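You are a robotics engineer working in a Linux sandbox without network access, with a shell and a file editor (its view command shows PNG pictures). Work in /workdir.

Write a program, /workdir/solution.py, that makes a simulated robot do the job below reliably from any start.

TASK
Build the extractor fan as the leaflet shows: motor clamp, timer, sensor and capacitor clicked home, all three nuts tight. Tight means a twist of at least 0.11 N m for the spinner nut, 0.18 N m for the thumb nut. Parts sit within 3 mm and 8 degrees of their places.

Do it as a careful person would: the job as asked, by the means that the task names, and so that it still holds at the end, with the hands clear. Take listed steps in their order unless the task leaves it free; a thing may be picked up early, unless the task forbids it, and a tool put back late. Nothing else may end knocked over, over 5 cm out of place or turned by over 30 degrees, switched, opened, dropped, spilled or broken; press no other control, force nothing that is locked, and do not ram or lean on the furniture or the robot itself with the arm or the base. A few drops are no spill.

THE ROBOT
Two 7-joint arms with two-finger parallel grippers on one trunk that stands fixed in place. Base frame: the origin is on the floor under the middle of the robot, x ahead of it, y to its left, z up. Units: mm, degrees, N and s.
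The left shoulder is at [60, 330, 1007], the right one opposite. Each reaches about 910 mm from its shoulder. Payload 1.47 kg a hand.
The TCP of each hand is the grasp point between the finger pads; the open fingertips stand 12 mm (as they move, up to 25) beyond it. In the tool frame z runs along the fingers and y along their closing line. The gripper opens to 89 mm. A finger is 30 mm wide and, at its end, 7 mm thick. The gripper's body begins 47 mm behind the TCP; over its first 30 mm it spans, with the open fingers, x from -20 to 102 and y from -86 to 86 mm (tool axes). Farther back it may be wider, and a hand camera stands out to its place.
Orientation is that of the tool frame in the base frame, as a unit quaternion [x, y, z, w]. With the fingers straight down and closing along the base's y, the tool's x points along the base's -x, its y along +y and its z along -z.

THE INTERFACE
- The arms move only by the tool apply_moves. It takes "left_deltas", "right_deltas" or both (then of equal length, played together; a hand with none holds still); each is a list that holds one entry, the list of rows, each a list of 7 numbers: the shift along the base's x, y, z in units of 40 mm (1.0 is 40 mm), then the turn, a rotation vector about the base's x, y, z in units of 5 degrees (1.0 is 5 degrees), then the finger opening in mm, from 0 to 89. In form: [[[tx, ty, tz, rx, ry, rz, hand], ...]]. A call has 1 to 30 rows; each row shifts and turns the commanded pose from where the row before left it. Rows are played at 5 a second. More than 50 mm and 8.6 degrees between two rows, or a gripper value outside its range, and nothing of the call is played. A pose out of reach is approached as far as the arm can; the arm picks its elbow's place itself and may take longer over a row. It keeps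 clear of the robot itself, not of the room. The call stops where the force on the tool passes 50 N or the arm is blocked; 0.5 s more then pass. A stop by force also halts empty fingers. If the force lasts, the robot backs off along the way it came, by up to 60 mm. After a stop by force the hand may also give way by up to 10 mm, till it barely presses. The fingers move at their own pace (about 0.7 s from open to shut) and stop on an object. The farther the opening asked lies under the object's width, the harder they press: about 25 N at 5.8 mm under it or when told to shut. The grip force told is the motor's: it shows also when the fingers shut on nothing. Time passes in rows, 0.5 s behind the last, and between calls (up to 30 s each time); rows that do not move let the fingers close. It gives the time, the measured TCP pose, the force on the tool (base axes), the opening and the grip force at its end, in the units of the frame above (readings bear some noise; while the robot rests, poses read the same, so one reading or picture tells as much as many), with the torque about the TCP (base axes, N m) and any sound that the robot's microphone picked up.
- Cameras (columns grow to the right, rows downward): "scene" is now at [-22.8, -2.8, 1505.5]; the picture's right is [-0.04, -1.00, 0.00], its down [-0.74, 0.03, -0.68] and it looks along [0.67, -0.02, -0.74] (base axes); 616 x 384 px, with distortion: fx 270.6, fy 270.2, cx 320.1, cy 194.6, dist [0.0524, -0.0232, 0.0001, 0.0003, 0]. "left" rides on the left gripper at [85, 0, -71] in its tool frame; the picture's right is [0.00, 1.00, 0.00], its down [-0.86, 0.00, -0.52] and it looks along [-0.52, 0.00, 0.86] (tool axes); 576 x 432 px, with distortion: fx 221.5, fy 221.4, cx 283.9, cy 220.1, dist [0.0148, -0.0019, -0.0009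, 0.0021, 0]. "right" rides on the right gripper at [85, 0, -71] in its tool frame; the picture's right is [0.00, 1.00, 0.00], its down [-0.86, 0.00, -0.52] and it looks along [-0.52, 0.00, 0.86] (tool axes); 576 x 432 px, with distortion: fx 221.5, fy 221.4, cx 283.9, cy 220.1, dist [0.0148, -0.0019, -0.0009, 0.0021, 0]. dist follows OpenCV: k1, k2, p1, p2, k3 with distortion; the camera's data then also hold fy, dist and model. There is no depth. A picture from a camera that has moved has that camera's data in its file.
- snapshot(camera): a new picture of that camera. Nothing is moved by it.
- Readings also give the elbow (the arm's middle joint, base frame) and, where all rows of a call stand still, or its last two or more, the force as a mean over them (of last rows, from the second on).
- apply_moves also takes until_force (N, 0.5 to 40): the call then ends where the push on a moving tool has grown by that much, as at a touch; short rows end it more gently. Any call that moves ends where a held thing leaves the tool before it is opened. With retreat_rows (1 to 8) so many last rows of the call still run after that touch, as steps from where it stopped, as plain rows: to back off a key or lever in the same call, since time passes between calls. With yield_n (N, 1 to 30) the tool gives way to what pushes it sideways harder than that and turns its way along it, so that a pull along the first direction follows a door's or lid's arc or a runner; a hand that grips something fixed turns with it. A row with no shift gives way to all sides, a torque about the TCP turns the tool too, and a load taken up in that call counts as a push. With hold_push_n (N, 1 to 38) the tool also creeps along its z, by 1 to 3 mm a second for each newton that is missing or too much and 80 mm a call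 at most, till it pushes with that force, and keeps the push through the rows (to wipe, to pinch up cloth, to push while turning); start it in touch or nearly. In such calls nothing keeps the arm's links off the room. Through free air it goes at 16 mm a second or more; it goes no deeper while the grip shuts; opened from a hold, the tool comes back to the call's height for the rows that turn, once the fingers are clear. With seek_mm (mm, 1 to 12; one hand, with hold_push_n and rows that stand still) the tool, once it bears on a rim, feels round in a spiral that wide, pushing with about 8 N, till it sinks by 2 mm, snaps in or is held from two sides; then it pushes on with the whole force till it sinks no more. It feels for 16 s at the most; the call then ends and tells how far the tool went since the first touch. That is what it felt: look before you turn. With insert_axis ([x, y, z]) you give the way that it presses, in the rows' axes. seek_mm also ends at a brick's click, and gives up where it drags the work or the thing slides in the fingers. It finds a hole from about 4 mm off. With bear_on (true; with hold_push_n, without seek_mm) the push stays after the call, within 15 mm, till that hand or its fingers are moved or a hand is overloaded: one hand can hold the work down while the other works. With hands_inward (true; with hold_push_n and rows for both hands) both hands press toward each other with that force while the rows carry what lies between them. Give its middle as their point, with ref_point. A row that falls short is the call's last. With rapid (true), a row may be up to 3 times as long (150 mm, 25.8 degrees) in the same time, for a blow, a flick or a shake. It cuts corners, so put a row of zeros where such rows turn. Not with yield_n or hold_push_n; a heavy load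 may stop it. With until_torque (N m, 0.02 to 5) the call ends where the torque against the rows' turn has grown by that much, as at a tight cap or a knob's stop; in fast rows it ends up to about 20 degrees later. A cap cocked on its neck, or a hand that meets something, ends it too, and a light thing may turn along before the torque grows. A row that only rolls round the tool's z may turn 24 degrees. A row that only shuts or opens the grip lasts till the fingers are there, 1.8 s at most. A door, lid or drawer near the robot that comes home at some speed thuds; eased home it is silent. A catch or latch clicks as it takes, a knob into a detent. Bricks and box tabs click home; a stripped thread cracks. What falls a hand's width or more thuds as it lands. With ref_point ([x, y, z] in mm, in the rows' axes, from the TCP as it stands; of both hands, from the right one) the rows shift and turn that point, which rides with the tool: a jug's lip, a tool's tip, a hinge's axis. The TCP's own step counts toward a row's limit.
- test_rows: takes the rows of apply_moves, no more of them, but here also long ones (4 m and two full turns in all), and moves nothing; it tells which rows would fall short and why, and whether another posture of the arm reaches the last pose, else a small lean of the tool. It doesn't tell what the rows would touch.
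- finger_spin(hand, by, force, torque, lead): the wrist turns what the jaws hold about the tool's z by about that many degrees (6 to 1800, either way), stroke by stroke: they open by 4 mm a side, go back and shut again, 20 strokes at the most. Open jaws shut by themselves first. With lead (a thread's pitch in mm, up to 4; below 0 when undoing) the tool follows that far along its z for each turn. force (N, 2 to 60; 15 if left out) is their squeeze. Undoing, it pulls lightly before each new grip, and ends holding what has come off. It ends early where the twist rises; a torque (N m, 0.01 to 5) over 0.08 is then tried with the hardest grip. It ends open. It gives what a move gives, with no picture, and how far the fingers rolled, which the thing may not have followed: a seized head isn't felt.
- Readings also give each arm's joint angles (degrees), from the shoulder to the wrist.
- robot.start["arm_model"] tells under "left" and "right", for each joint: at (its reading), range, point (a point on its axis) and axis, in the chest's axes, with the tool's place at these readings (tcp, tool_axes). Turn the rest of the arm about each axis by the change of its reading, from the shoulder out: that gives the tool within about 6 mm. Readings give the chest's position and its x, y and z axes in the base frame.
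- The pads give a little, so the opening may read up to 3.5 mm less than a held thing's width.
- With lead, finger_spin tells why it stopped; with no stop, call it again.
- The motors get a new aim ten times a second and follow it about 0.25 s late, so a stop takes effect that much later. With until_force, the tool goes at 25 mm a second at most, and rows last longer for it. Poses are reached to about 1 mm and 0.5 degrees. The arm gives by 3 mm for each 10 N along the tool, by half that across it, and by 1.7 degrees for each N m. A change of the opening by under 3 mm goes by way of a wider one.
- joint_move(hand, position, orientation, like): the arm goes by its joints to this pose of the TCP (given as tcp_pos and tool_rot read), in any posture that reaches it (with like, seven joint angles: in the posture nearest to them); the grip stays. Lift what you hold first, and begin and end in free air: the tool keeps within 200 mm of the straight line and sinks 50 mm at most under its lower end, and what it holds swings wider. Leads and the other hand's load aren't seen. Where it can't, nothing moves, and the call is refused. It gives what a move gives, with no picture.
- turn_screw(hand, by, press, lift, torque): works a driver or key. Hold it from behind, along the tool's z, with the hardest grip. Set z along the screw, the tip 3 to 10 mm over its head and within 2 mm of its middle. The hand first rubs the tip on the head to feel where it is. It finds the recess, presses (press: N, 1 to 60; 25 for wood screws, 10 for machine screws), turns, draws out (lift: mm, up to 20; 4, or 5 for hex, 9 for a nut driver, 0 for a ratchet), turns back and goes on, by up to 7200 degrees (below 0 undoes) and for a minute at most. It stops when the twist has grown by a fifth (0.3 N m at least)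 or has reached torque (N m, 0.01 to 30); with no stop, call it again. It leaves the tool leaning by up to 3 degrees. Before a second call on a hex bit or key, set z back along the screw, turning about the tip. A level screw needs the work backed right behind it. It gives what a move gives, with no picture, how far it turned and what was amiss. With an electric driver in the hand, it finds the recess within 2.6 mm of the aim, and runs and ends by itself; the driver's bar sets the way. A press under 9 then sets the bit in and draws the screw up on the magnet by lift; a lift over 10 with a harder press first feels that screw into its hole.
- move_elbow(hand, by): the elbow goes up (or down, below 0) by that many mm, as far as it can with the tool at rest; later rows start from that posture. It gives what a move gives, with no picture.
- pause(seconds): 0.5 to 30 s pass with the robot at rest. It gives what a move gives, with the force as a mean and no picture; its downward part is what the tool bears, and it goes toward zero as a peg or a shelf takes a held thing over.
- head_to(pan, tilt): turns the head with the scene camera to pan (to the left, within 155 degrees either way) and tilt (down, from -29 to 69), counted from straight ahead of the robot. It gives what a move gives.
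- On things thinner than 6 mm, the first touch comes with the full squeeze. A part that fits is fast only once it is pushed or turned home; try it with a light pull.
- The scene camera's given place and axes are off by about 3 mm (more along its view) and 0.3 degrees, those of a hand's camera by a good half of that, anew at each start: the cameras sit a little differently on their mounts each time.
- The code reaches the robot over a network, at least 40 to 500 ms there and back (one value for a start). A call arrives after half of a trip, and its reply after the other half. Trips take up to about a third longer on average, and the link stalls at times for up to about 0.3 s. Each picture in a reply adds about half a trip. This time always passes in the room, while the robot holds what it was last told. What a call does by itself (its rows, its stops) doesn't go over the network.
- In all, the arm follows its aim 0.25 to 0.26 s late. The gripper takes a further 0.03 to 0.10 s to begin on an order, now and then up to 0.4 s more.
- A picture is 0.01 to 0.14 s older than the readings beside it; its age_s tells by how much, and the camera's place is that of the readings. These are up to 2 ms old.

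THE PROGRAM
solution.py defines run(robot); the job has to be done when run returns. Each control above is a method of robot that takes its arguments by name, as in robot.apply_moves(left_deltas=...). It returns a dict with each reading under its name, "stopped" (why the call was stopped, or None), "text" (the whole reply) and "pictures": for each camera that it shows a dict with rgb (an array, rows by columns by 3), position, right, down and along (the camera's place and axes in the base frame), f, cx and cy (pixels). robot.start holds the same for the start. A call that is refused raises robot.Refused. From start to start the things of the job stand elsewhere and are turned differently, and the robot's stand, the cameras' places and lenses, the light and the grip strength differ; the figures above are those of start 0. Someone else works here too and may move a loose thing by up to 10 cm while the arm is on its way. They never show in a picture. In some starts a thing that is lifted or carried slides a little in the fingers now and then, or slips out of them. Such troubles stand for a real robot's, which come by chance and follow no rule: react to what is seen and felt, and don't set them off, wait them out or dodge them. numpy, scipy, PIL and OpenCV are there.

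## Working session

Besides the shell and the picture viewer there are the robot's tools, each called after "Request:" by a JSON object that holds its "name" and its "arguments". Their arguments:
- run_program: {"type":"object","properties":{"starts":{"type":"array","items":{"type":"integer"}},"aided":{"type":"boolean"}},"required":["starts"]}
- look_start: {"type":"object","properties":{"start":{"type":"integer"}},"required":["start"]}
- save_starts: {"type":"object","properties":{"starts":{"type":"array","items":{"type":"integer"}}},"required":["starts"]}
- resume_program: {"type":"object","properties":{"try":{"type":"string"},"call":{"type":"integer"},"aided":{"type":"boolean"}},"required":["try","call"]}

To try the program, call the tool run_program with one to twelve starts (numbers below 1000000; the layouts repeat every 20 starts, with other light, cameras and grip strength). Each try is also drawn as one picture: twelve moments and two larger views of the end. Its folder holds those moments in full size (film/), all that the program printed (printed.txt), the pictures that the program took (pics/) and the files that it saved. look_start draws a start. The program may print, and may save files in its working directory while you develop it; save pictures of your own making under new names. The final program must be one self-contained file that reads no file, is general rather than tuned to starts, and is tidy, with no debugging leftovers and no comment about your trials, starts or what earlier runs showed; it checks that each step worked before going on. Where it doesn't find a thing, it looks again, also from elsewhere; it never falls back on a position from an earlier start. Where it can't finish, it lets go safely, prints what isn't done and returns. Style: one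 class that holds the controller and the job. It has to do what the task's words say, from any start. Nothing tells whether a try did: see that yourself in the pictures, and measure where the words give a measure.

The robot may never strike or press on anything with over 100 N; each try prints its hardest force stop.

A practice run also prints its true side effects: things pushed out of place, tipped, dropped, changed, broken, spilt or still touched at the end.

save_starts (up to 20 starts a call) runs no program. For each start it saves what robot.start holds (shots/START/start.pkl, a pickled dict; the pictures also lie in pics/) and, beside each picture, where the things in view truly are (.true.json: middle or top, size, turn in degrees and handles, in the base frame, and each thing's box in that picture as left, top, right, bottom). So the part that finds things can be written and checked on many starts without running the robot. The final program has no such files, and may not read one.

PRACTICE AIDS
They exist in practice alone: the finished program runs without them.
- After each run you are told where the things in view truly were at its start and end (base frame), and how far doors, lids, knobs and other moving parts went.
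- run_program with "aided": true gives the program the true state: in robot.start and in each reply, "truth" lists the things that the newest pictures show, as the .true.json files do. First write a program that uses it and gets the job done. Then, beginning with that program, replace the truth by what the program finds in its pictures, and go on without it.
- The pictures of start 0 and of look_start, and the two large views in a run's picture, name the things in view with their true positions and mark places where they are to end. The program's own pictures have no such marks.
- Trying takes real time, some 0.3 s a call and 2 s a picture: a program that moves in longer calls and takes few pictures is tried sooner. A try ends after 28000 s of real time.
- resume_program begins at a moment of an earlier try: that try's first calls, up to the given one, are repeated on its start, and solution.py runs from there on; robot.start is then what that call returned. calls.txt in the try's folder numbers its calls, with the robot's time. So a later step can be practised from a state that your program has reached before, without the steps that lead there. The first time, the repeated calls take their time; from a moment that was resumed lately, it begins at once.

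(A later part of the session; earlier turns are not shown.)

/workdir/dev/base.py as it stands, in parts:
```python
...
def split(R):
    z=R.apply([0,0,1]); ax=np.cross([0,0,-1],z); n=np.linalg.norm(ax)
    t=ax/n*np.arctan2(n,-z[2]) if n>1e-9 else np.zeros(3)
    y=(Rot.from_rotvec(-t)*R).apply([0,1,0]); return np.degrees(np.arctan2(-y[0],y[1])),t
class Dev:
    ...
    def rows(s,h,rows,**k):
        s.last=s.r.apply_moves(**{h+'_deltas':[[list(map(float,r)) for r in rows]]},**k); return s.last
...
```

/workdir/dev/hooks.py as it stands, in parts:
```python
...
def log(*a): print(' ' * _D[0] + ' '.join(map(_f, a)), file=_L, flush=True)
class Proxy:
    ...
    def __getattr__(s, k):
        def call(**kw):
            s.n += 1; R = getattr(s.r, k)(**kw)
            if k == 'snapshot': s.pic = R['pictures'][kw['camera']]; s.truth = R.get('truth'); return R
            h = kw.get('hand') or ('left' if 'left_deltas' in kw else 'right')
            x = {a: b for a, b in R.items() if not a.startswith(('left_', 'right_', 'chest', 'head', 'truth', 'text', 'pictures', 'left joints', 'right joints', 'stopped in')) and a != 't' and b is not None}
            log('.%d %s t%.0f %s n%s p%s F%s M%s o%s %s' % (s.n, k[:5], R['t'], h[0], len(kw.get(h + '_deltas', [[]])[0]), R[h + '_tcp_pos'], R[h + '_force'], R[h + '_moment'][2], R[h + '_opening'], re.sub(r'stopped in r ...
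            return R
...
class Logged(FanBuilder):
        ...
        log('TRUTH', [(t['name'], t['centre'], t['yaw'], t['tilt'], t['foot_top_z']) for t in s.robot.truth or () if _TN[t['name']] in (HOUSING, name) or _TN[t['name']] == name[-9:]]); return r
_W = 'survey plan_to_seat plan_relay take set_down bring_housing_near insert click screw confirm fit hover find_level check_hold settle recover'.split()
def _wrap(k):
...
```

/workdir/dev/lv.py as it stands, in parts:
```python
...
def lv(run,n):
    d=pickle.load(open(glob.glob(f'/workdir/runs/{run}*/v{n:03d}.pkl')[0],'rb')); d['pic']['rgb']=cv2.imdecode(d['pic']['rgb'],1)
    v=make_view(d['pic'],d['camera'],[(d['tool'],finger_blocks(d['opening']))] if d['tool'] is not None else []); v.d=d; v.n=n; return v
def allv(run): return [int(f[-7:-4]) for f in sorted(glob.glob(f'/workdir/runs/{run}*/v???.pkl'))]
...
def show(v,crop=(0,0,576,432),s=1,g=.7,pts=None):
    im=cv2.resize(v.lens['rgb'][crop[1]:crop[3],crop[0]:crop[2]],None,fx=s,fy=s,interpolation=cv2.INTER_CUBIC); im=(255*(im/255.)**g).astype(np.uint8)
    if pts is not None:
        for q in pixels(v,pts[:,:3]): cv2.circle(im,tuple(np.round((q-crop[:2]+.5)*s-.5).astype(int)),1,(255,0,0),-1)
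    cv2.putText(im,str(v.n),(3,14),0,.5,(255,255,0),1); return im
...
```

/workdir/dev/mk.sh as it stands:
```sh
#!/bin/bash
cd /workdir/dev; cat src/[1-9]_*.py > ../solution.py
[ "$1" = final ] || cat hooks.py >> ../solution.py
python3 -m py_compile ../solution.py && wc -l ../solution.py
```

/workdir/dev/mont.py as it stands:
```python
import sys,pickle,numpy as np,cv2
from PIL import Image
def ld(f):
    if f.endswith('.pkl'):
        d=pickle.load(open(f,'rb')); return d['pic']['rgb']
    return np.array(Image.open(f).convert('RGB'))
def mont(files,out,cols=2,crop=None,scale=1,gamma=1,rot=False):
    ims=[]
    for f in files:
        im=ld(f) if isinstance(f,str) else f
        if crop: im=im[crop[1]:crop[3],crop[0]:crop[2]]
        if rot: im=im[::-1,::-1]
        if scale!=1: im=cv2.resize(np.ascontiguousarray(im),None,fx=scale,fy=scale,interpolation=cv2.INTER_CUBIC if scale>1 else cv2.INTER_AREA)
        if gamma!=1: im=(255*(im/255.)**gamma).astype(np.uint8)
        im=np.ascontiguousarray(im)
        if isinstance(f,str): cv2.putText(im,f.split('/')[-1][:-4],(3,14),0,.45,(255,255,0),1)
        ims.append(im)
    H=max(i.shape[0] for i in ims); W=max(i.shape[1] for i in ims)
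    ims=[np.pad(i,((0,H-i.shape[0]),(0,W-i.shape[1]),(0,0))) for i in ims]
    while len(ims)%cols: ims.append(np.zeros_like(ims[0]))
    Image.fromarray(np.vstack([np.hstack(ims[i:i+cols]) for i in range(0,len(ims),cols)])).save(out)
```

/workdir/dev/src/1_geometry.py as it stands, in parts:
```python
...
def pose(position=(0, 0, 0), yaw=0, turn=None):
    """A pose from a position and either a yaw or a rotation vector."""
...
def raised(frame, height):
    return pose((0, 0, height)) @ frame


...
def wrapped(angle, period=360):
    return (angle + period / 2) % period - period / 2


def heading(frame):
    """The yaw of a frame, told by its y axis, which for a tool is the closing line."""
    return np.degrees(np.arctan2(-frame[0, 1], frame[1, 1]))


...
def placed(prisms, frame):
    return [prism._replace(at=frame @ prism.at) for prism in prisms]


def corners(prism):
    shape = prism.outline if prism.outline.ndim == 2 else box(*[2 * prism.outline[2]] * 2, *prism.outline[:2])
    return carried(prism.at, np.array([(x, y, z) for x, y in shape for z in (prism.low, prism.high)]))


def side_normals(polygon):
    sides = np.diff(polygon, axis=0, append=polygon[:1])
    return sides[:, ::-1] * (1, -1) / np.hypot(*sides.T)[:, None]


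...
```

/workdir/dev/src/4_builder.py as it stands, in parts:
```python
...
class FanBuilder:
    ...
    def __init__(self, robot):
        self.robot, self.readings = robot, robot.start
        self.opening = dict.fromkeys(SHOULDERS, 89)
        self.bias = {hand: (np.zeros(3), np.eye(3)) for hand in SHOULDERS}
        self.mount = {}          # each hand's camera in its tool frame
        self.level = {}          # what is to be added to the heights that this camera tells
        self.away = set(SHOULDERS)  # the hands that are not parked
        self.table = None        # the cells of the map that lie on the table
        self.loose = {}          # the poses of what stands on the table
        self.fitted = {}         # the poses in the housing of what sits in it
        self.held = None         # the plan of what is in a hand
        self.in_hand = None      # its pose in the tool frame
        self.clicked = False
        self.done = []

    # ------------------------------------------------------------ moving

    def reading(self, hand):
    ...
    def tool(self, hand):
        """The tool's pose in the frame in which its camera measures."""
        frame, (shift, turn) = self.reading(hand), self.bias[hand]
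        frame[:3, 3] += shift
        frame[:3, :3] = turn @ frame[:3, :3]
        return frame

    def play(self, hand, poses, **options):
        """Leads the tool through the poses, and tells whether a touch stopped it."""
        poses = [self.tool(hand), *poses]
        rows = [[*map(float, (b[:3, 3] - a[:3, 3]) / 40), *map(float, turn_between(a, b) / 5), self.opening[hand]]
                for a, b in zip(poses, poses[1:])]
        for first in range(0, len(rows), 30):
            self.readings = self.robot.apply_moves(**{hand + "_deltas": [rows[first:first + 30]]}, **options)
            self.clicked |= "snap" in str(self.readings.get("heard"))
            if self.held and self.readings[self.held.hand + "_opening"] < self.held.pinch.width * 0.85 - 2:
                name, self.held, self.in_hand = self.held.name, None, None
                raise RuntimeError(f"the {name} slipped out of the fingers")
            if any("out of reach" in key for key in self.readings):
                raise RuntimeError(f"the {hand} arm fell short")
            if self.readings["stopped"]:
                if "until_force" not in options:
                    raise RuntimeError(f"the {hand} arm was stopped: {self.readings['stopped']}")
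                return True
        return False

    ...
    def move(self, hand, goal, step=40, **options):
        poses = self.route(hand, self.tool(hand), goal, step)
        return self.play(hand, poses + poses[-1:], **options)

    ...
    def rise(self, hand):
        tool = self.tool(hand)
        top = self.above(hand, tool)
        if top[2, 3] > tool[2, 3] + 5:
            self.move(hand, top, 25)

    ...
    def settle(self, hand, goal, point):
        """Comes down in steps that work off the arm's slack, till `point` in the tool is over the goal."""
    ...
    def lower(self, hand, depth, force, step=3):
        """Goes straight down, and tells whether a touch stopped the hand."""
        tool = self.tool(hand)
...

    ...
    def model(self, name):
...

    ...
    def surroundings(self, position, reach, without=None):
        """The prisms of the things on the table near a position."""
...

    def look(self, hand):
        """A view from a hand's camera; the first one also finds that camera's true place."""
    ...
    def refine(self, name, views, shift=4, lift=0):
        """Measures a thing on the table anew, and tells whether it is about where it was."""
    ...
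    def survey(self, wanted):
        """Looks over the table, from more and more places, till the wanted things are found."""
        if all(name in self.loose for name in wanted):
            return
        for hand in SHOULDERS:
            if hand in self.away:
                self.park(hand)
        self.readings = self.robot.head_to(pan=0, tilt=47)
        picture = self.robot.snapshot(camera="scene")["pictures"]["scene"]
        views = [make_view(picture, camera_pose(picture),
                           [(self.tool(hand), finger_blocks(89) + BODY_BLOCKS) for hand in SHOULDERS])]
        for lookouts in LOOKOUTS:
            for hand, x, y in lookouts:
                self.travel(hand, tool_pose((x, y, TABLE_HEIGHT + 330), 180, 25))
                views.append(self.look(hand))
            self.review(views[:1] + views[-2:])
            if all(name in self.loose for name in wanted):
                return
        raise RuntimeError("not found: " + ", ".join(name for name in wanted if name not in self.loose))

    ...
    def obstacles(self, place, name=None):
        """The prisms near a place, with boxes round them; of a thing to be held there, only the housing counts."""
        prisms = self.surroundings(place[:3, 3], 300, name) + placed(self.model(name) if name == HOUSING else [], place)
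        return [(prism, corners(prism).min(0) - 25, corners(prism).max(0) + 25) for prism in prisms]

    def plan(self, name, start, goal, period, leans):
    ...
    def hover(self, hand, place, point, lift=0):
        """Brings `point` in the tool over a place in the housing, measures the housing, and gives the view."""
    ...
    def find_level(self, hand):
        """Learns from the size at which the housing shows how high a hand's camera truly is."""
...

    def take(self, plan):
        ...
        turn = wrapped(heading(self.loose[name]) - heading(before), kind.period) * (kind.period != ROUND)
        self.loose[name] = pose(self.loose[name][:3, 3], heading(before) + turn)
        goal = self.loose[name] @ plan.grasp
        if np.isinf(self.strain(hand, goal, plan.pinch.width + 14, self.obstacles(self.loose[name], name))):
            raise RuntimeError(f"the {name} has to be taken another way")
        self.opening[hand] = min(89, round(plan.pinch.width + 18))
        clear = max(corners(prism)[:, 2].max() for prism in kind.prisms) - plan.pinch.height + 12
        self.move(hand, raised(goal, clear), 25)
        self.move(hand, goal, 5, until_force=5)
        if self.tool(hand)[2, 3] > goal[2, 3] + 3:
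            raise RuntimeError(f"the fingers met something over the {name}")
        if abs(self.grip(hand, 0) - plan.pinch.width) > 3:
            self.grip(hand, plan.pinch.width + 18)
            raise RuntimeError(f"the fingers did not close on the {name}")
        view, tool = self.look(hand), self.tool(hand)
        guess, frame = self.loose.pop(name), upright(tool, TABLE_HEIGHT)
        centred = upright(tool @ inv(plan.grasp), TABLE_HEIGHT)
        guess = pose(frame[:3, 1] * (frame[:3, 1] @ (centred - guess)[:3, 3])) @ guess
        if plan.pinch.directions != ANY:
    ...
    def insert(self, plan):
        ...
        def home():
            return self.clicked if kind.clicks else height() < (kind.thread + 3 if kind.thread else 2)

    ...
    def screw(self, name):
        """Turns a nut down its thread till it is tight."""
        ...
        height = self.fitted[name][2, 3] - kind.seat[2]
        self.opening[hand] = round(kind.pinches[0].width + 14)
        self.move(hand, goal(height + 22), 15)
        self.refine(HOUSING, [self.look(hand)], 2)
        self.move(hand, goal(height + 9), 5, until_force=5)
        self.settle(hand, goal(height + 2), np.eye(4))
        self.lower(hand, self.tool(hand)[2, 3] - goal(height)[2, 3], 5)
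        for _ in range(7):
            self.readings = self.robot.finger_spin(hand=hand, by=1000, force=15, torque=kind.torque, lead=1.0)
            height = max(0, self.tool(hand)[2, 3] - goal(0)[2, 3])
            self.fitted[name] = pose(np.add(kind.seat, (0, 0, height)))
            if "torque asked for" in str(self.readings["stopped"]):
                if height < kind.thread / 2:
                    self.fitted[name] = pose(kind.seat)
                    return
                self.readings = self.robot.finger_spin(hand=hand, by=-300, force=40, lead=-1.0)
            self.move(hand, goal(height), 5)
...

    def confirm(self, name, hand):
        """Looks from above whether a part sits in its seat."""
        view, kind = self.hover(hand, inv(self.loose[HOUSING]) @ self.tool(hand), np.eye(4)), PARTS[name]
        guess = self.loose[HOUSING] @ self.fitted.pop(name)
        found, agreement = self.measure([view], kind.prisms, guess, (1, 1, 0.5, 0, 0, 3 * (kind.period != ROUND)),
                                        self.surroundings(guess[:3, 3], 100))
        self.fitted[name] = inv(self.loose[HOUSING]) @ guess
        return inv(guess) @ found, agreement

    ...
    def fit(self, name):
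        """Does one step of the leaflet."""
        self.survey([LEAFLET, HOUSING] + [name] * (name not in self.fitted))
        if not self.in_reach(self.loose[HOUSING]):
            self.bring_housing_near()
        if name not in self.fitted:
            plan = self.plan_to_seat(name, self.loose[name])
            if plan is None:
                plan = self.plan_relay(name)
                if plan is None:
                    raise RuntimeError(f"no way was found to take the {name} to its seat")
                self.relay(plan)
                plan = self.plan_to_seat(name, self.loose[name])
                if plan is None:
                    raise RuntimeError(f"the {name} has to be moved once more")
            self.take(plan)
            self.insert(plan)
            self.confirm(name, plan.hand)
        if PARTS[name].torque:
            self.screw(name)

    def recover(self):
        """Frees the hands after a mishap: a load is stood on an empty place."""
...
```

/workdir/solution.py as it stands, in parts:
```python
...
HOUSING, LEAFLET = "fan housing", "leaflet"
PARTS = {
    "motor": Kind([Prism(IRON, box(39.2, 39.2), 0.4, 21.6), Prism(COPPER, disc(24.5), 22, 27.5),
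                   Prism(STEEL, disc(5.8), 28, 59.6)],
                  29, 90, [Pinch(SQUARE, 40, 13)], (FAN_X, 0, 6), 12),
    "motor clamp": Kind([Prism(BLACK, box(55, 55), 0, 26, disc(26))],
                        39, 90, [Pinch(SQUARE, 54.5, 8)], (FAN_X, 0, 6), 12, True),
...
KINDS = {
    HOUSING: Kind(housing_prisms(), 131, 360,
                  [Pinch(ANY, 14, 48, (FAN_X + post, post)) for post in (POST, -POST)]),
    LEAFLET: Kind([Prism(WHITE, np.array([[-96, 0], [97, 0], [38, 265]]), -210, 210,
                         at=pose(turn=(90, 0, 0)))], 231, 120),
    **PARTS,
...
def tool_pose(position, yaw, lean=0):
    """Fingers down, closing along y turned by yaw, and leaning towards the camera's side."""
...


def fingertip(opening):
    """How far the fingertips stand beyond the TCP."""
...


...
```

```bash
cd /workdir/runs; for r in 1 3 6 8 9; do echo == $r; grep -B2 "RESULT move\|RESULT close.*off -\?[23]" 014_start$r/log.txt | grep -v "^--" | sed 's/^\.[0-9]* apply t[0-9]* . n[0-9]* //; s/RESULT //' | paste - - - | sed 's/ M[-0-9.]*//g; s/p\[[0-9]*\.[0-9], -\?[0-9]*\.[0-9], 8[0-9.]*\] //g' | cut -c1-150; done
```

```text
== 1
F[0.5, 0.9, -0.3] o34.0 	F[-0.5, 1.5, 0.5] o25.2 {'heard': 'pop'}	close soft off 2 True
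F[0.9, 0.1, 0.0] o33.9 	F[-0.8, 1.8, 0.6] o25.2 	close hard off 2 False
F[-0.4, -0.3, 0.3] o33.8 	F[1.0, 0.1, -0.4] o25.2 	close hard off -2 False
F[-0.2, -0.5, -0.1] o33.5 	F[-1.0, 1.9, 0.2] o25.3 {'heard': 'pop'}	close hard off 3 True
F[-2.3, 1.6, 0.3] o25.3 	F[0.0, -1.0, 0.8] o25.3 	move soft y False
F[-1.5, -2.0, 1.3] o25.4 	F[2.6, -0.2, 0.6] o25.4 	move soft x False
F[0.4, -1.2, 0.9] o25.0 	F[-0.3, -0.4, -0.4] o25.0 	move soft tiltx False
F[0.9, -0.1, -0.5] o25.3 	F[-0.3, -0.1, -0.6] o25.3 	move soft tilty False
F[-1.9, -1.2, -3.2] o25.1 	F[-1.4, 0.1, 3.3] o25.1 	move soft lift False
F[-0.6, -0.3, 0.4] o25.1 	F[-1.3, 2.3, 0.0] o25.1 {'heard': 'pop'}	move hard y True
F[0.2, 0.0, -0.1] o25.1 	F[-4.0, -2.0, 3.9] o25.1 {'heard': 'pop'}	move hard x True
F[-0.9, -2.9, 0.7] o25.2 	F[-0.3, 0.6, 0.3] o25.2 	move hard tiltx False
F[-3.3, -1.3, 2.3] o25.3 	F[-0.6, -0.6, 1.4] o25.3 	move hard tilty False
F[-0.3, 0.2, -5.0] o25.3 	F[-1.0, 0.3, -2.5] o25.3 	move hard lift False
== 3
F[-0.1, 0.5, 0.1] o34.0 	F[-0.2, 2.3, 0.9] o25.2 	close soft off 2 False
F[-0.8, 0.6, 0.3] o33.9 	F[-0.2, -0.6, -0.2] o25.3 	close soft off -2 False
F[-0.3, -0.1, 0.5] o33.9 	F[-1.3, 3.9, 0.9] o25.1 	close soft off 3 False
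F[-0.1, 0.7, 0.0] o33.9 	F[0.3, -0.2, 1.2] o25.4 	close soft off -3 False
F[0.3, 0.1, 0.8] o33.7 	F[-1.2, 3.1, 0.7] o25.2 	close hard off 2 False
F[-0.4, 0.0, 0.6] o33.7 	F[-0.9, 0.3, -0.3] o24.8 	close hard off -2 False
F[0.2, 0.3, 0.4] o33.5 	F[-2.3, 0.8, 0.1] o25.2 	close hard off 3 False
F[0.1, 0.2, -1.0] o33.7 	F[0.3, -1.0, 0.0] o25.2 	close hard off -3 False
F[0.4, 2.8, 0.2] o25.3 	F[1.0, -0.4, 0.0] o25.3 	move soft y False
F[-1.8, -1.1, 0.7] o24.8 	F[2.1, -1.2, -0.8] o24.8 	move soft x False
F[-0.1, -0.8, -0.6] o25.3 	F[-0.1, -0.6, 0.0] o25.3 	move soft tiltx False
F[-2.4, 0.2, 0.2] o25.5 	F[0.2, 0.7, -0.4] o25.5 	move soft tilty False
F[-0.1, 0.2, -3.2] o25.4 	F[-0.3, 0.0, 2.5] o25.4 	move soft lift False
F[-1.3, 3.0, -0.3] o25.1 	F[0.0, -1.3, 0.7] o25.1 	move hard y False
F[-4.6, -1.7, 0.8] o25.1 	F[2.2, 0.0, -0.6] o25.1 	move hard x False
F[1.4, -2.5, 0.1] o25.0 	F[0.6, -0.7, 0.8] o25.0 	move hard tiltx False
F[0.2, -0.4, -0.8] o25.3 	F[0.2, 0.1, 0.7] o25.3 	move hard tilty False
F[-0.2, 0.2, -4.9] o25.1 	F[0.3, 0.3, -2.3] o25.1 	move hard lift False
== 6
F[-0.8, -0.3, 0.4] o33.4 	F[-0.4, 1.9, 0.8] o25.8 	close soft off 2 False
F[-0.2, 0.3, 0.1] o33.7 	F[-0.2, -0.9, 0.1] o26.0 	close soft off -2 False
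F[-0.7, 0.2, 0.6] o33.8 	F[-1.0, 1.6, 0.4] o25.8 	close soft off 3 False
F[0.0, 0.7, 0.4] o33.6 	F[-1.2, -1.8, 2.8] o26.0 	close soft off -3 False
F[0.4, 0.1, -0.8] o34.0 	F[-0.1, 2.5, 0.5] o26.2 	close hard off 2 False
F[-0.7, -0.3, 0.1] o34.0 	F[0.2, -0.5, 0.2] o25.9 	close hard off -2 False
F[0.0, 1.0, -0.7] o34.2 	F[-1.5, 1.9, 0.9] o26.0 	close hard off 3 False
F[-0.3, -0.3, 0.3] o34.0 	F[1.6, -2.2, 0.1] o25.9 	close hard off -3 False
F[-2.4, 2.7, 2.3] o25.8 	F[1.1, 0.2, 0.6] o26.1 	move soft y False
F[-1.4, -1.3, 1.1] o25.6 	F[2.6, 0.7, -0.5] o25.6 	move soft x False
F[0.8, -1.9, 0.0] o26.3 	F[-0.3, 0.8, 1.1] o25.4 	move soft tiltx False
F[-1.3, -2.3, 0.0] o25.5 	F[-1.2, -0.9, -0.2] o25.5 	move soft tilty False
F[-0.6, 0.1, -3.6] o25.6 	F[-1.6, -1.2, 3.1] o25.6 	move soft lift False
F[-2.4, 4.4, -0.2] o25.9 	F[0.0, 0.0, 0.1] o25.9 	move hard y False
F[-2.5, -1.4, 1.6] o25.2 	F[1.2, 0.4, 0.2] o25.2 	move hard x False
F[2.1, -1.4, -0.2] o25.8 	F[-0.6, 1.5, 0.3] o25.8 	move hard tiltx False
F[0.3, -0.4, -2.2] o25.6 	F[0.0, -0.9, -1.8] o25.6 	move hard tilty False
F[0.0, 0.5, -4.1] o25.5 	F[2.4, 1.7, 0.4] o25.5 	move hard lift False
== 8
F[-0.5, 0.0, 0.2] o33.3 	F[-1.2, 1.3, 1.3] o26.1 {'heard': 'pop'}	close soft off 2 True
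F[0.4, 0.6, -0.2] o34.0 	F[-1.3, 1.3, 0.1] o26.1 	close hard off 2 False
F[0.5, -0.5, 0.3] o34.0 	F[0.7, 0.1, 0.0] o26.1 	close hard off -2 False
F[0.8, -0.5, -0.2] o34.1 	F[-1.5, 2.8, 1.1] o26.2 	close hard off 3 False
F[0.6, 0.3, 0.8] o34.1 	F[-0.1, -1.3, 0.3] o25.9 	close hard off -3 False
F[-1.7, 2.9, 0.0] o26.0 	F[-0.3, 1.8, 0.3] o26.0 	move soft y False
F[-0.9, -2.1, 0.0] o25.9 	F[3.5, 0.5, 0.5] o25.9 	move soft x False
F[1.2, -0.2, 0.8] o26.0 	F[0.3, -0.3, -0.4] o26.0 	move soft tiltx False
F[-0.1, -1.4, 1.0] o25.8 	F[-0.1, -1.1, -0.1] o25.8 	move soft tilty False
F[-0.1, -1.1, -2.8] o26.2 	F[0.0, -0.1, 2.5] o26.2 	move soft lift False
F[-3.3, 0.6, 0.7] o25.7 	F[-0.4, -0.8, 0.0] o25.7 	move hard y False
F[0.8, -0.6, 0.4] o25.9 	F[-1.0, -2.0, 1.8] o25.9 {'heard': 'pop'}	move hard x True
F[-0.7, -2.4, 0.4] o26.3 	F[-1.3, -1.2, 0.5] o26.3 {'heard': 'pop'}	move hard tiltx True
F[-2.8, -0.4, 2.8] o26.0 	F[0.0, 1.9, 0.3] o26.0 	move hard tilty False
F[-0.6, -1.1, -4.2] o26.0 	F[0.6, 0.5, 1.3] o26.0 	move hard lift False
== 9
F[0.1, 0.1, 0.3] o33.5 	F[-0.5, 2.9, 0.3] o26.1 	close soft off 2 False
F[-0.1, 0.2, 0.5] o33.6 	F[0.2, -1.5, 0.1] o25.8 	close soft off -2 False
F[-0.2, -0.3, -0.3] o33.5 	F[0.2, 2.6, 1.1] o26.0 	close soft off 3 False
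F[0.2, 0.0, 0.0] o33.7 	F[0.4, 0.8, -0.7] o26.3 	close soft off -3 False
F[-0.3, 0.9, -0.3] o34.1 	F[-0.5, 2.0, 0.5] o26.0 	close hard off 2 False
F[0.0, -0.8, -0.7] o34.0 	F[0.1, -2.1, 0.6] o25.9 	close hard off -2 False
F[1.0, -0.3, -0.1] o34.3 	F[0.0, 3.2, 0.5] o26.0 	close hard off 3 False
F[-1.0, -0.4, -0.3] o33.9 	F[0.7, -0.7, -0.2] o25.9 	close hard off -3 False
F[-0.6, 3.7, 1.0] o25.8 	F[0.0, -0.2, -0.1] o25.8 	move soft y False
F[-2.6, -0.1, 0.0] o26.1 	F[1.7, -1.0, -0.3] o26.1 	move soft x False
F[-0.2, -2.8, 0.8] o26.2 	F[0.4, -2.4, -0.1] o26.2 	move soft tiltx False
F[0.6, -0.1, -0.1] o26.1 	F[-0.7, -1.1, 0.4] o26.1 	move soft tilty False
F[-0.2, 0.8, -2.5] o26.0 	F[-0.1, -0.2, 1.6] o26.0 	move soft lift False
F[0.0, 1.4, 0.2] o25.9 	F[-1.5, 2.6, 1.5] o25.9 {'heard': 'pop'}	move hard y True
F[-1.7, -0.2, 2.3] o26.1 	F[0.1, 1.8, -0.1] o26.1 	move hard x False
F[1.4, -2.9, 1.6] o26.0 	F[0.9, 0.1, -1.0] o26.0 	move hard tiltx False
F[0.4, 0.0, 0.3] o25.8 	F[-0.4, -0.6, 0.5] o25.8 	move hard tilty False
F[-0.6, 0.0, -2.7] o25.3 	F[-0.1, -1.0, -1.2] o25.3 	move hard lift False
```

```bash
cd /workdir/dev; cat > t1.py <<'E'
exec(open('/workdir/dev/lv.py').read().split("if __name__")[0])
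run='012_start44'; ims=[]
for n in allv(run):
    v=lv(run,n); d=v.d
    if 'confirm' in d['stack'] and (list(d['fitted'])[-1] in('motor','motor clamp','spinner nut')) or n==269: ims.append(show(v,(200,150,380,330),3,.55))
print(len(ims)); mont(ims,'/workdir/dev/t.png',2)
E
python3 t1.py
```

```text
4
```

View /workdir/dev/t.png

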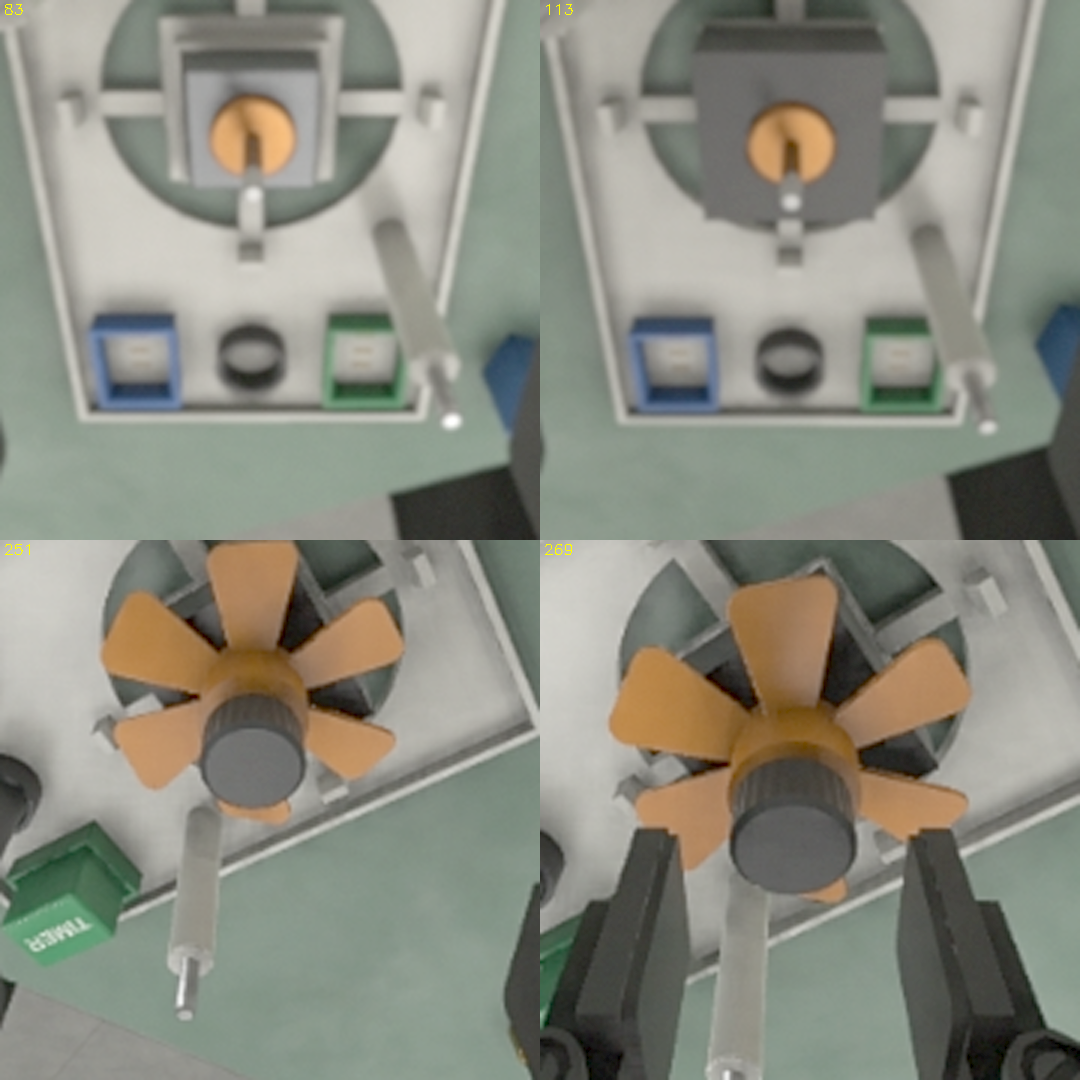

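```bash
cd /workdir/runs; for f in 01[1-4]*/log.txt; do grep -H -B3 "left the tool" $f | grep "apply" | cut -c1-170 | sed 's/\/log.txt//'; done; grep -c ">take" 01[1-4]*/log.txt | tr '\n' ' '; echo; grep -h "^ *hold" 01[34]*/log.txt | awk '{print $2}' | sort -n | uniq -c; grep -H -B12 "met something" 014_start6/log.txt 014_start8/log.txt | cut -c1-200 | grep -v "!fit"
```

```text
011_start42:  .17 apply t58 l n6 p[466.7, 270.2, 897.0] F[0.0, 0.1, 0.1] M0.04 o0.0 {'stopped': 'stopped in row 6 (left hand): the held thing left the tool; the c
012_start40:   .18 apply t57 r n6 p[564.4, 23.0, 893.3] F[0.1, 0.8, 0.5] M-0.02 o0.0 {'stopped': 'stopped in row 6 (right hand): the held thing left the tool; the
012_start41-   .88 apply t194 r n6 p[559.0, -638.7, 900.5] F[0.8, 0.5, 0.3] M0.04 o34.0 
012_start41:   .89 apply t198 r n16 p[719.1, -206.3, 901.0] F[0.4, -0.3, 0.3] M-0.01 o0.2 {'stopped': 'stopped in row 16 (right hand): the held thing left the too
013_start4:  .121 apply t326 l n6 p[841.9, 252.4, 890.0] F[-0.3, 0.2, 0.3] M-0.02 o0.2 {'stopped': 'stopped in row 6 (left hand): the held thing left the tool; th
014_start0-.180 apply t404 r n2 p[686.8, -111.9, 828.8] F[0.7, 1.0, -0.4] M-0.03 o33.4 
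014_start0-.181 apply t406 r n2 p[686.7, -112.3, 829.1] F[1.7, -1.4, 0.4] M-0.03 o25.9 
014_start0-.182 apply t407 r n2 p[686.7, -112.2, 829.1] F[1.1, -2.3, 0.4] M0.02 o25.9 
014_start0:.183 apply t408 r n4 p[689.0, -111.9, 829.1] F[0.6, -1.2, 0.1] M0.02 o25.1 {'stopped': 'stopped in row 4 (right hand): the held thing left the tool; th
011_start41/log.txt:9 011_start42/log.txt:9 012_start40/log.txt:10 012_start41/log.txt:11 012_start42/log.txt:4 012_start44/log.txt:18 013_start0/log.txt:3 013_start1/log.txt:3 013_start3/log.txt:4 013_start4/log.txt:9 013_start6/log.txt:5 013_start8/log.txt:4 014_start0/log.txt:3 014_start1/log.txt:3 014_start3/log.txt:3 014_start6/log.txt:6 014_start8/log.txt:4 014_start9/log.txt:3 
      1 -3.32
     94 0.00
      1 1.48
      1 3.68
      1 7.09
      1 8.37
014_start6/log.txt-  measure motor [0.54, 0.74, -0.02] [0.0, 0.0, -2.15] 0.53
014_start6/log.txt-  TRUTH [[fan housing [640.00 -129.00 787.00] -2.00 0 [740.00 834.00]] [fan motor [607.00 -128.00 776.00] -2.00 0 [746.00 806.00]]]
014_start6/log.txt- <confirm [<0.5 0.7 -0.0 y-2.1 t0.0> 0.53]
014_start6/log.txt->fit motor clamp
014_start6/log.txt- >take Plan(motor clamp right w54.5 g<0.0 0.0 29.9 y-90.0 t0.0> -> <605.8 -125.6 746.0 y-92.5 t0.0>)
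014_start6/log.txt-  .48 apply t112 l n18 p[330.7, 476.9, 1016.9] F[-0.2, -0.5, -0.3] M0.03 o88.3 
014_start6/log.txt-  .49 apply t117 r n19 p[490.7, 206.3, 883.5] F[-0.3, 0.0, 0.9] M0.01 o89.0 
014_start6/log.txt-  look v50 right bias [-0.25, -0.76, 0.72]
014_start6/log.txt-  TRUTH differs sensor [444.00 -549.00 758.00] -175.00 0
014_start6/log.txt-  measure motor clamp [-2.52, -2.61, 0.0] [0.0, 0.0, 2.6] 0.70
014_start6/log.txt-  .51 apply t119 r n5 p[488.7, 199.8, 799.1] F[1.1, 0.2, -0.3] M0.02 o71.9 
014_start6/log.txt-  .52 apply t121 r n8 p[488.2, 201.9, 783.5] F[-0.4, -0.3, 0.1] M-0.04 o71.9 {'stopped': "TOUCH 6"}
014_start6/log.txt: !take RuntimeError('the fingers met something over the motor clamp')
--
014_start8/log.txt-   look v63 left bias [-1.82, -0.09, 0.99]
014_start8/log.txt-   measure fan housing [0.03, -0.68, 0.0] [0.0, 0.0, -0.05] 0.81
014_start8/log.txt-  measure motor clamp [-0.54, -0.11, -0.08] [0.0, 0.0, -0.38] 0.62
014_start8/log.txt-  TRUTH [[fan housing [601.00 13.00 787.00] 35.00 0 [740.00 834.00]] [motor clamp [573.00 -6.00 759.00] 35.00 0 [746.00 772.00]]]
014_start8/log.txt- <confirm [<-0.5 -0.1 -0.1 y-0.4 t0.0> 0.62]
014_start8/log.txt->fit spinner nut
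014_start8/log.txt- >take Plan(spinner nut left w25.5 g<0.0 -0.0 27.9 y165.0 t0.0> -> <571.4 -6.7 796.0 y-25.3 t0.0>)
014_start8/log.txt-  .64 apply t135 l n7 p[503.0, 188.7, 880.4] F[-0.4, 0.8, -0.4] M-0.01 o88.8 
014_start8/log.txt-  look v65 left bias [-1.77, -0.27, 1.1]
014_start8/log.txt-  measure spinner nut [-1.72, -0.28, 0.0] [0.0, 0.0, 0.0] 1.00
014_start8/log.txt-  .66 apply t137 l n5 p[499.9, 190.6, 792.2] F[0.3, 0.2, 0.3] M-0.03 o44.0 
014_start8/log.txt-  .67 apply t139 l n7 p[501.3, 189.9, 769.9] F[-0.2, -0.6, 0.3] M0.01 o44.0 
014_start8/log.txt: !take RuntimeError('the fingers met something over the spinner nut')
```

```bash
cd /workdir/runs; grep -H -B2 -A1 "^ *hold \(-3\|1\.\|3\.\|7\.\|8\.\)" 01[34]*/log.txt | cut -c1-230 | sed 's/\/log.txt//'; grep -h "^ *hold" 01[34]*/log.txt | python3 -c "
import sys,re,numpy as np
E=[]
for l in sys.stdin:
    m=re.match(r' *hold (\S+) <(\S+) (\S+) (\S+) y(\S+) t(\S+)> (.*)',l); t=re.findall(r'\[\[(\S+) (\S+) (\S+)\] (\S+) (\S+) \[(\S+) (\S+)\]\]',m[7])
    if not t: continue
    t=min(t,key=lambda t:abs(float(t[5])-float(m[4])))
    E.append((float(m[2])-float(t[0]),float(m[3])-float(t[1]),float(m[4])-float(t[5]),float(t[6])-float(t[5])))
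E=np.array(E)
for lo,hi in((0,18),(18,24),(24,30),(50,70)):
    e=E[(E[:,3]>lo)&(E[:,3]<=hi)]; print(lo,len(e),e[:,:3].mean(0).round(1),e[:,:3].std(0).round(1),abs(e[:,:3]).max(0).round(1))
"
```

```text
013_start4-   TRUTH differs motor clamp [533.00 249.00 753.00] -110.00 0
013_start4-   measure fan housing [0.06, 0.06, 0.0] [0.0, 0.0, -0.0] 0.76
013_start4:   hold 3.68 <629.4 -13.7 854.9 y63.7 t0.1> [[[628.00 -14.00 885.00] -26.00 0 [855.00 915.00]]]
013_start4-  .58 apply t182 l n2 p[628.1, -12.7, 897.5] F[0.6, -0.1, -2.0] M0.02 o40.0 
--
013_start4-  look v235 left bias [1.99, 0.56, 0.74]
013_start4-  measure fan housing [0.15, 0.07, 0.0] [0.0, 0.0, -0.03] 0.76
013_start4:   hold 8.37 <605.2 -10.4 806.6 y-45.3 t0.4> [[[604.00 -11.00 823.00] 21.00 180 [815.00 831.00]]]
013_start4-   .236 apply t546 l n2 p[600.8, -8.6, 850.1] F[-0.1, 0.2, 1.1] M-0.05 o25.6 
--
013_start8-   look v70 left bias [-1.94, -0.01, 0.58]
013_start8-   measure fan housing [0.28, 0.16, 0.0] [0.0, 0.0, 0.01] 0.85
013_start8:   hold 7.09 <572.9 -8.1 852.8 y-25.2 t0.3> [[[576.00 -9.00 864.00] -25.00 0 [853.00 876.00]]]
013_start8-  .71 apply t150 l n2 p[573.2, -8.4, 904.5] F[0.5, 0.3, 0.1] M0.0 o28.7 
--
013_start8-  .132 apply t462 r n5 p[667.2, -119.9, 887.0] F[0.1, 0.0, -2.7] M-0.01 o25.2 
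013_start8-  look v133 right bias [0.48, -1.23, 0.65]
013_start8:   hold 1.48 <667.8 -121.1 858.3 y94.8 t0.5> [[[667.00 -120.00 866.00] 110.00 1 [858.00 874.00]]]
013_start8-  .134 apply t465 r n5 p[676.0, -114.0, 815.0] F[-3.4, -1.3, 24.7] M0.0 o25.2 
--
014_start8-  look v31 left bias [-2.03, -0.18, 1.15]
014_start8-  measure fan housing [-0.27, 1.77, 0.0] [0.0, 0.0, -0.34] 0.66
014_start8:   hold -3.32 <573.8 -8.8 757.2 y-54.3 t0.4> [[[575.00 -7.00 788.00] 126.00 0 [758.00 818.00]]]
014_start8-   .32 apply t84 l n2 p[576.2, -12.1, 796.2] F[-0.2, -0.8, -1.9] M-0.02 o40.0 Traceback (most recent call last):
  File "<string>", line 8, in <module>
    E.append((float(m[2])-float(t[0]),float(m[3])-float(t[1]),float(m[4])-float(t[5]),float(t[6])-float(t[5])))
                          ~~~~~^^^^^^
ValueError: could not convert string to float: '[695.00'
```

```bash
cd /workdir/dev; python3 - <<'E'
p='src/4_builder.py'; s=open(p).read()
def rep(a,b,n=1):
    global s
    assert s.count(a)==n,(s.count(a),a)
    s=s.replace(a,b)
rep('''        self.clicked = False
        self.done = []

    # ------------------------------------------------------------ moving
''','''        self.snaps = self.pops = 0  # how often a catch was heard to take, and to let go
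        self.done = []

    # ------------------------------------------------------------ moving

    def command(self, control, **arguments):
        self.readings = getattr(self.robot, control)(**arguments)
        heard = str(self.readings.get("heard"))
        self.snaps, self.pops = self.snaps + heard.count("snap"), self.pops + heard.count("pop")
''')
rep('''            self.readings = self.robot.apply_moves(**{hand + "_deltas": [rows[first:first + 30]]}, **options)
            self.clicked |= "snap" in str(self.readings.get("heard"))
''','''            self.command("apply_moves", **{hand + "_deltas": [rows[first:first + 30]]}, **options)
''')
rep('self.readings = self.robot.head_to(pan=0, tilt=47)','self.command("head_to", pan=0, tilt=47)')
rep('self.readings = self.robot.finger_spin(hand=hand,','self.command("finger_spin", hand=hand,',2)
rep('return self.clicked if kind.clicks','return self.snaps > snaps if kind.clicks')
rep('''        self.clicked = False
        for x, y''','''        snaps = self.snaps
        for x, y''')
rep('''        self.move(hand, goal, 5, until_force=5)
        if self.tool(hand)[2, 3] > goal[2, 3] + 3:
''','''        if self.move(hand, goal, 5, until_force=5) and self.tool(hand)[2, 3] > goal[2, 3] + 3:
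''')
rep('''        prisms = self.surroundings(place[:3, 3], 300, name) + placed(self.model(name) if name == HOUSING else [], place)
        return [(prism, corners(prism).min(0) - 25, corners(prism).max(0) + 25) for prism in prisms]
''','''        return boxed(self.surroundings(place[:3, 3], 300, name) + placed(self.model(name) if name == HOUSING else [], place))
''')
rep('''    def confirm(self, name, hand):''','''    def press(self, name, spots, opening):
        """Pushes a fingertip down on a part, at the handiest of the spots on it that can be reached."""
        housing = self.loose[HOUSING]
        obstacles = boxed(self.surroundings(housing[:3, 3], 300, HOUSING) + placed(KINDS[HOUSING].prisms, housing))
        fingers = [tool_pose((0, side * (opening + 7) / 2 * (opening > 0), fingertip(opening)), yaw)
                   for side in (1, -1) for yaw in (0, 180)]
        ways = [min((self.strain(hand, housing @ spot @ finger, opening, obstacles), hand, number)
                    for hand in SHOULDERS for number, finger in enumerate(fingers)) + (spot,) for spot in spots]
        for strain, hand, number, spot in sorted(ways, key=lambda way: way[0]):
            def goal(height):
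                return raised(self.loose[HOUSING] @ spot @ fingers[number], height)

            if np.isinf(strain):
                break
            if hand not in self.level:
                self.find_level(hand)
            self.hover(hand, spot @ fingers[number], np.eye(4))
            self.opening[hand], snaps = opening, self.snaps
            self.move(hand, goal(48), 15)
            self.refine(HOUSING, [self.look(hand)], 2)
            self.move(hand, goal(22), 5, until_force=4)
            self.settle(hand, goal(14), np.eye(4))
            self.lower(hand, self.tool(hand)[2, 3] - goal(-5)[2, 3], 4, 2)
            reached = self.tool(hand)[2, 3] < goal(2)[2, 3]
            if reached and self.snaps == snaps:
                self.lower(hand, 6, 10, 1.5)
            self.move(hand, raised(self.tool(hand), 25), 5)
            self.rise(hand)
            if reached or self.snaps > snaps:
                return
        raise RuntimeError(f"the {name} could not be pushed home again")

    def relatch(self):
        """Pushes the clicked parts home again for as long as a catch is known to have let go."""
        names = [name for name in self.fitted if PARTS[name].clicks]
        for name in names:
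            if self.snaps - self.pops >= len(names):
                return
            top = max(prism.high for prism in PARTS[name].prisms)
            if name != "motor clamp":
                self.press(name, [self.fitted[name] @ pose((0, 0, top), yaw) for yaw in (0, 90)], 0)
            elif "duct ring" not in self.fitted:
                turn = wrapped(heading(self.fitted["impeller"]), 60)
                self.press(name, [pose(PARTS[name].seat, turn + gap) @ pose((41.5, 0, top))
                                  for gap in (30, 150, 210, 330)], 50)
        if self.snaps - self.pops < len(names):
            raise RuntimeError("a catch has let go and was not heard to take again")

    def confirm(self, name, hand):''')
rep('''        self.fitted[name] = inv(self.loose[HOUSING]) @ guess
''','''        self.fitted[name] = inv(self.loose[HOUSING]) @ guess @ pose(yaw=heading(inv(guess) @ found))
''')
rep('''            self.screw(name)
''','''            self.screw(name)
            self.relatch()
''')
open(p,'w').write(s)
p='src/1_geometry.py'; s=open(p).read()
rep('''def side_normals(''','''def boxed(prisms):
    """Each prism with the lowest and highest corner of a roomy box round it."""
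    return [(prism, corners(prism).min(0) - 25, corners(prism).max(0) + 25) for prism in prisms]


def side_normals(''')
open(p,'w').write(s)
p='hooks.py'; s=open(p).read()
rep("settle recover'","settle recover press relatch'")
rep("s.truth = R.get('truth'); return R","s.truth = R.get('truth'); R.get('heard') and log('SNAPSHOT HEARD', R['heard']); return R")
open(p,'w').write(s)
E
cat > exp3.py <<'E'

def _build(s):
    s.survey([LEAFLET, HOUSING])
    for name in ['motor', 'motor clamp', 'impeller', 'spinner nut']:
        for _ in range(3):
            try: s.recover(); s.fit(name); s.done.append(name); break
            except RuntimeError as e: print(name, e)
        else: return
    for gap in (30, 150, 210, 330):
        log('TESTGAP', gap); turn = wrapped(heading(s.fitted['impeller']), 60)
        try: s.press('motor clamp', [pose(PARTS['motor clamp'].seat, turn + gap) @ pose((41.5, 0, 26))], 50)
        except RuntimeError as e: print(gap, e)
    print(s.snaps, s.pops)
Logged.build = _build
E
./mk.sh; cat exp3.py >> ../solution.py
```

```text
1361 ../solution.py
```

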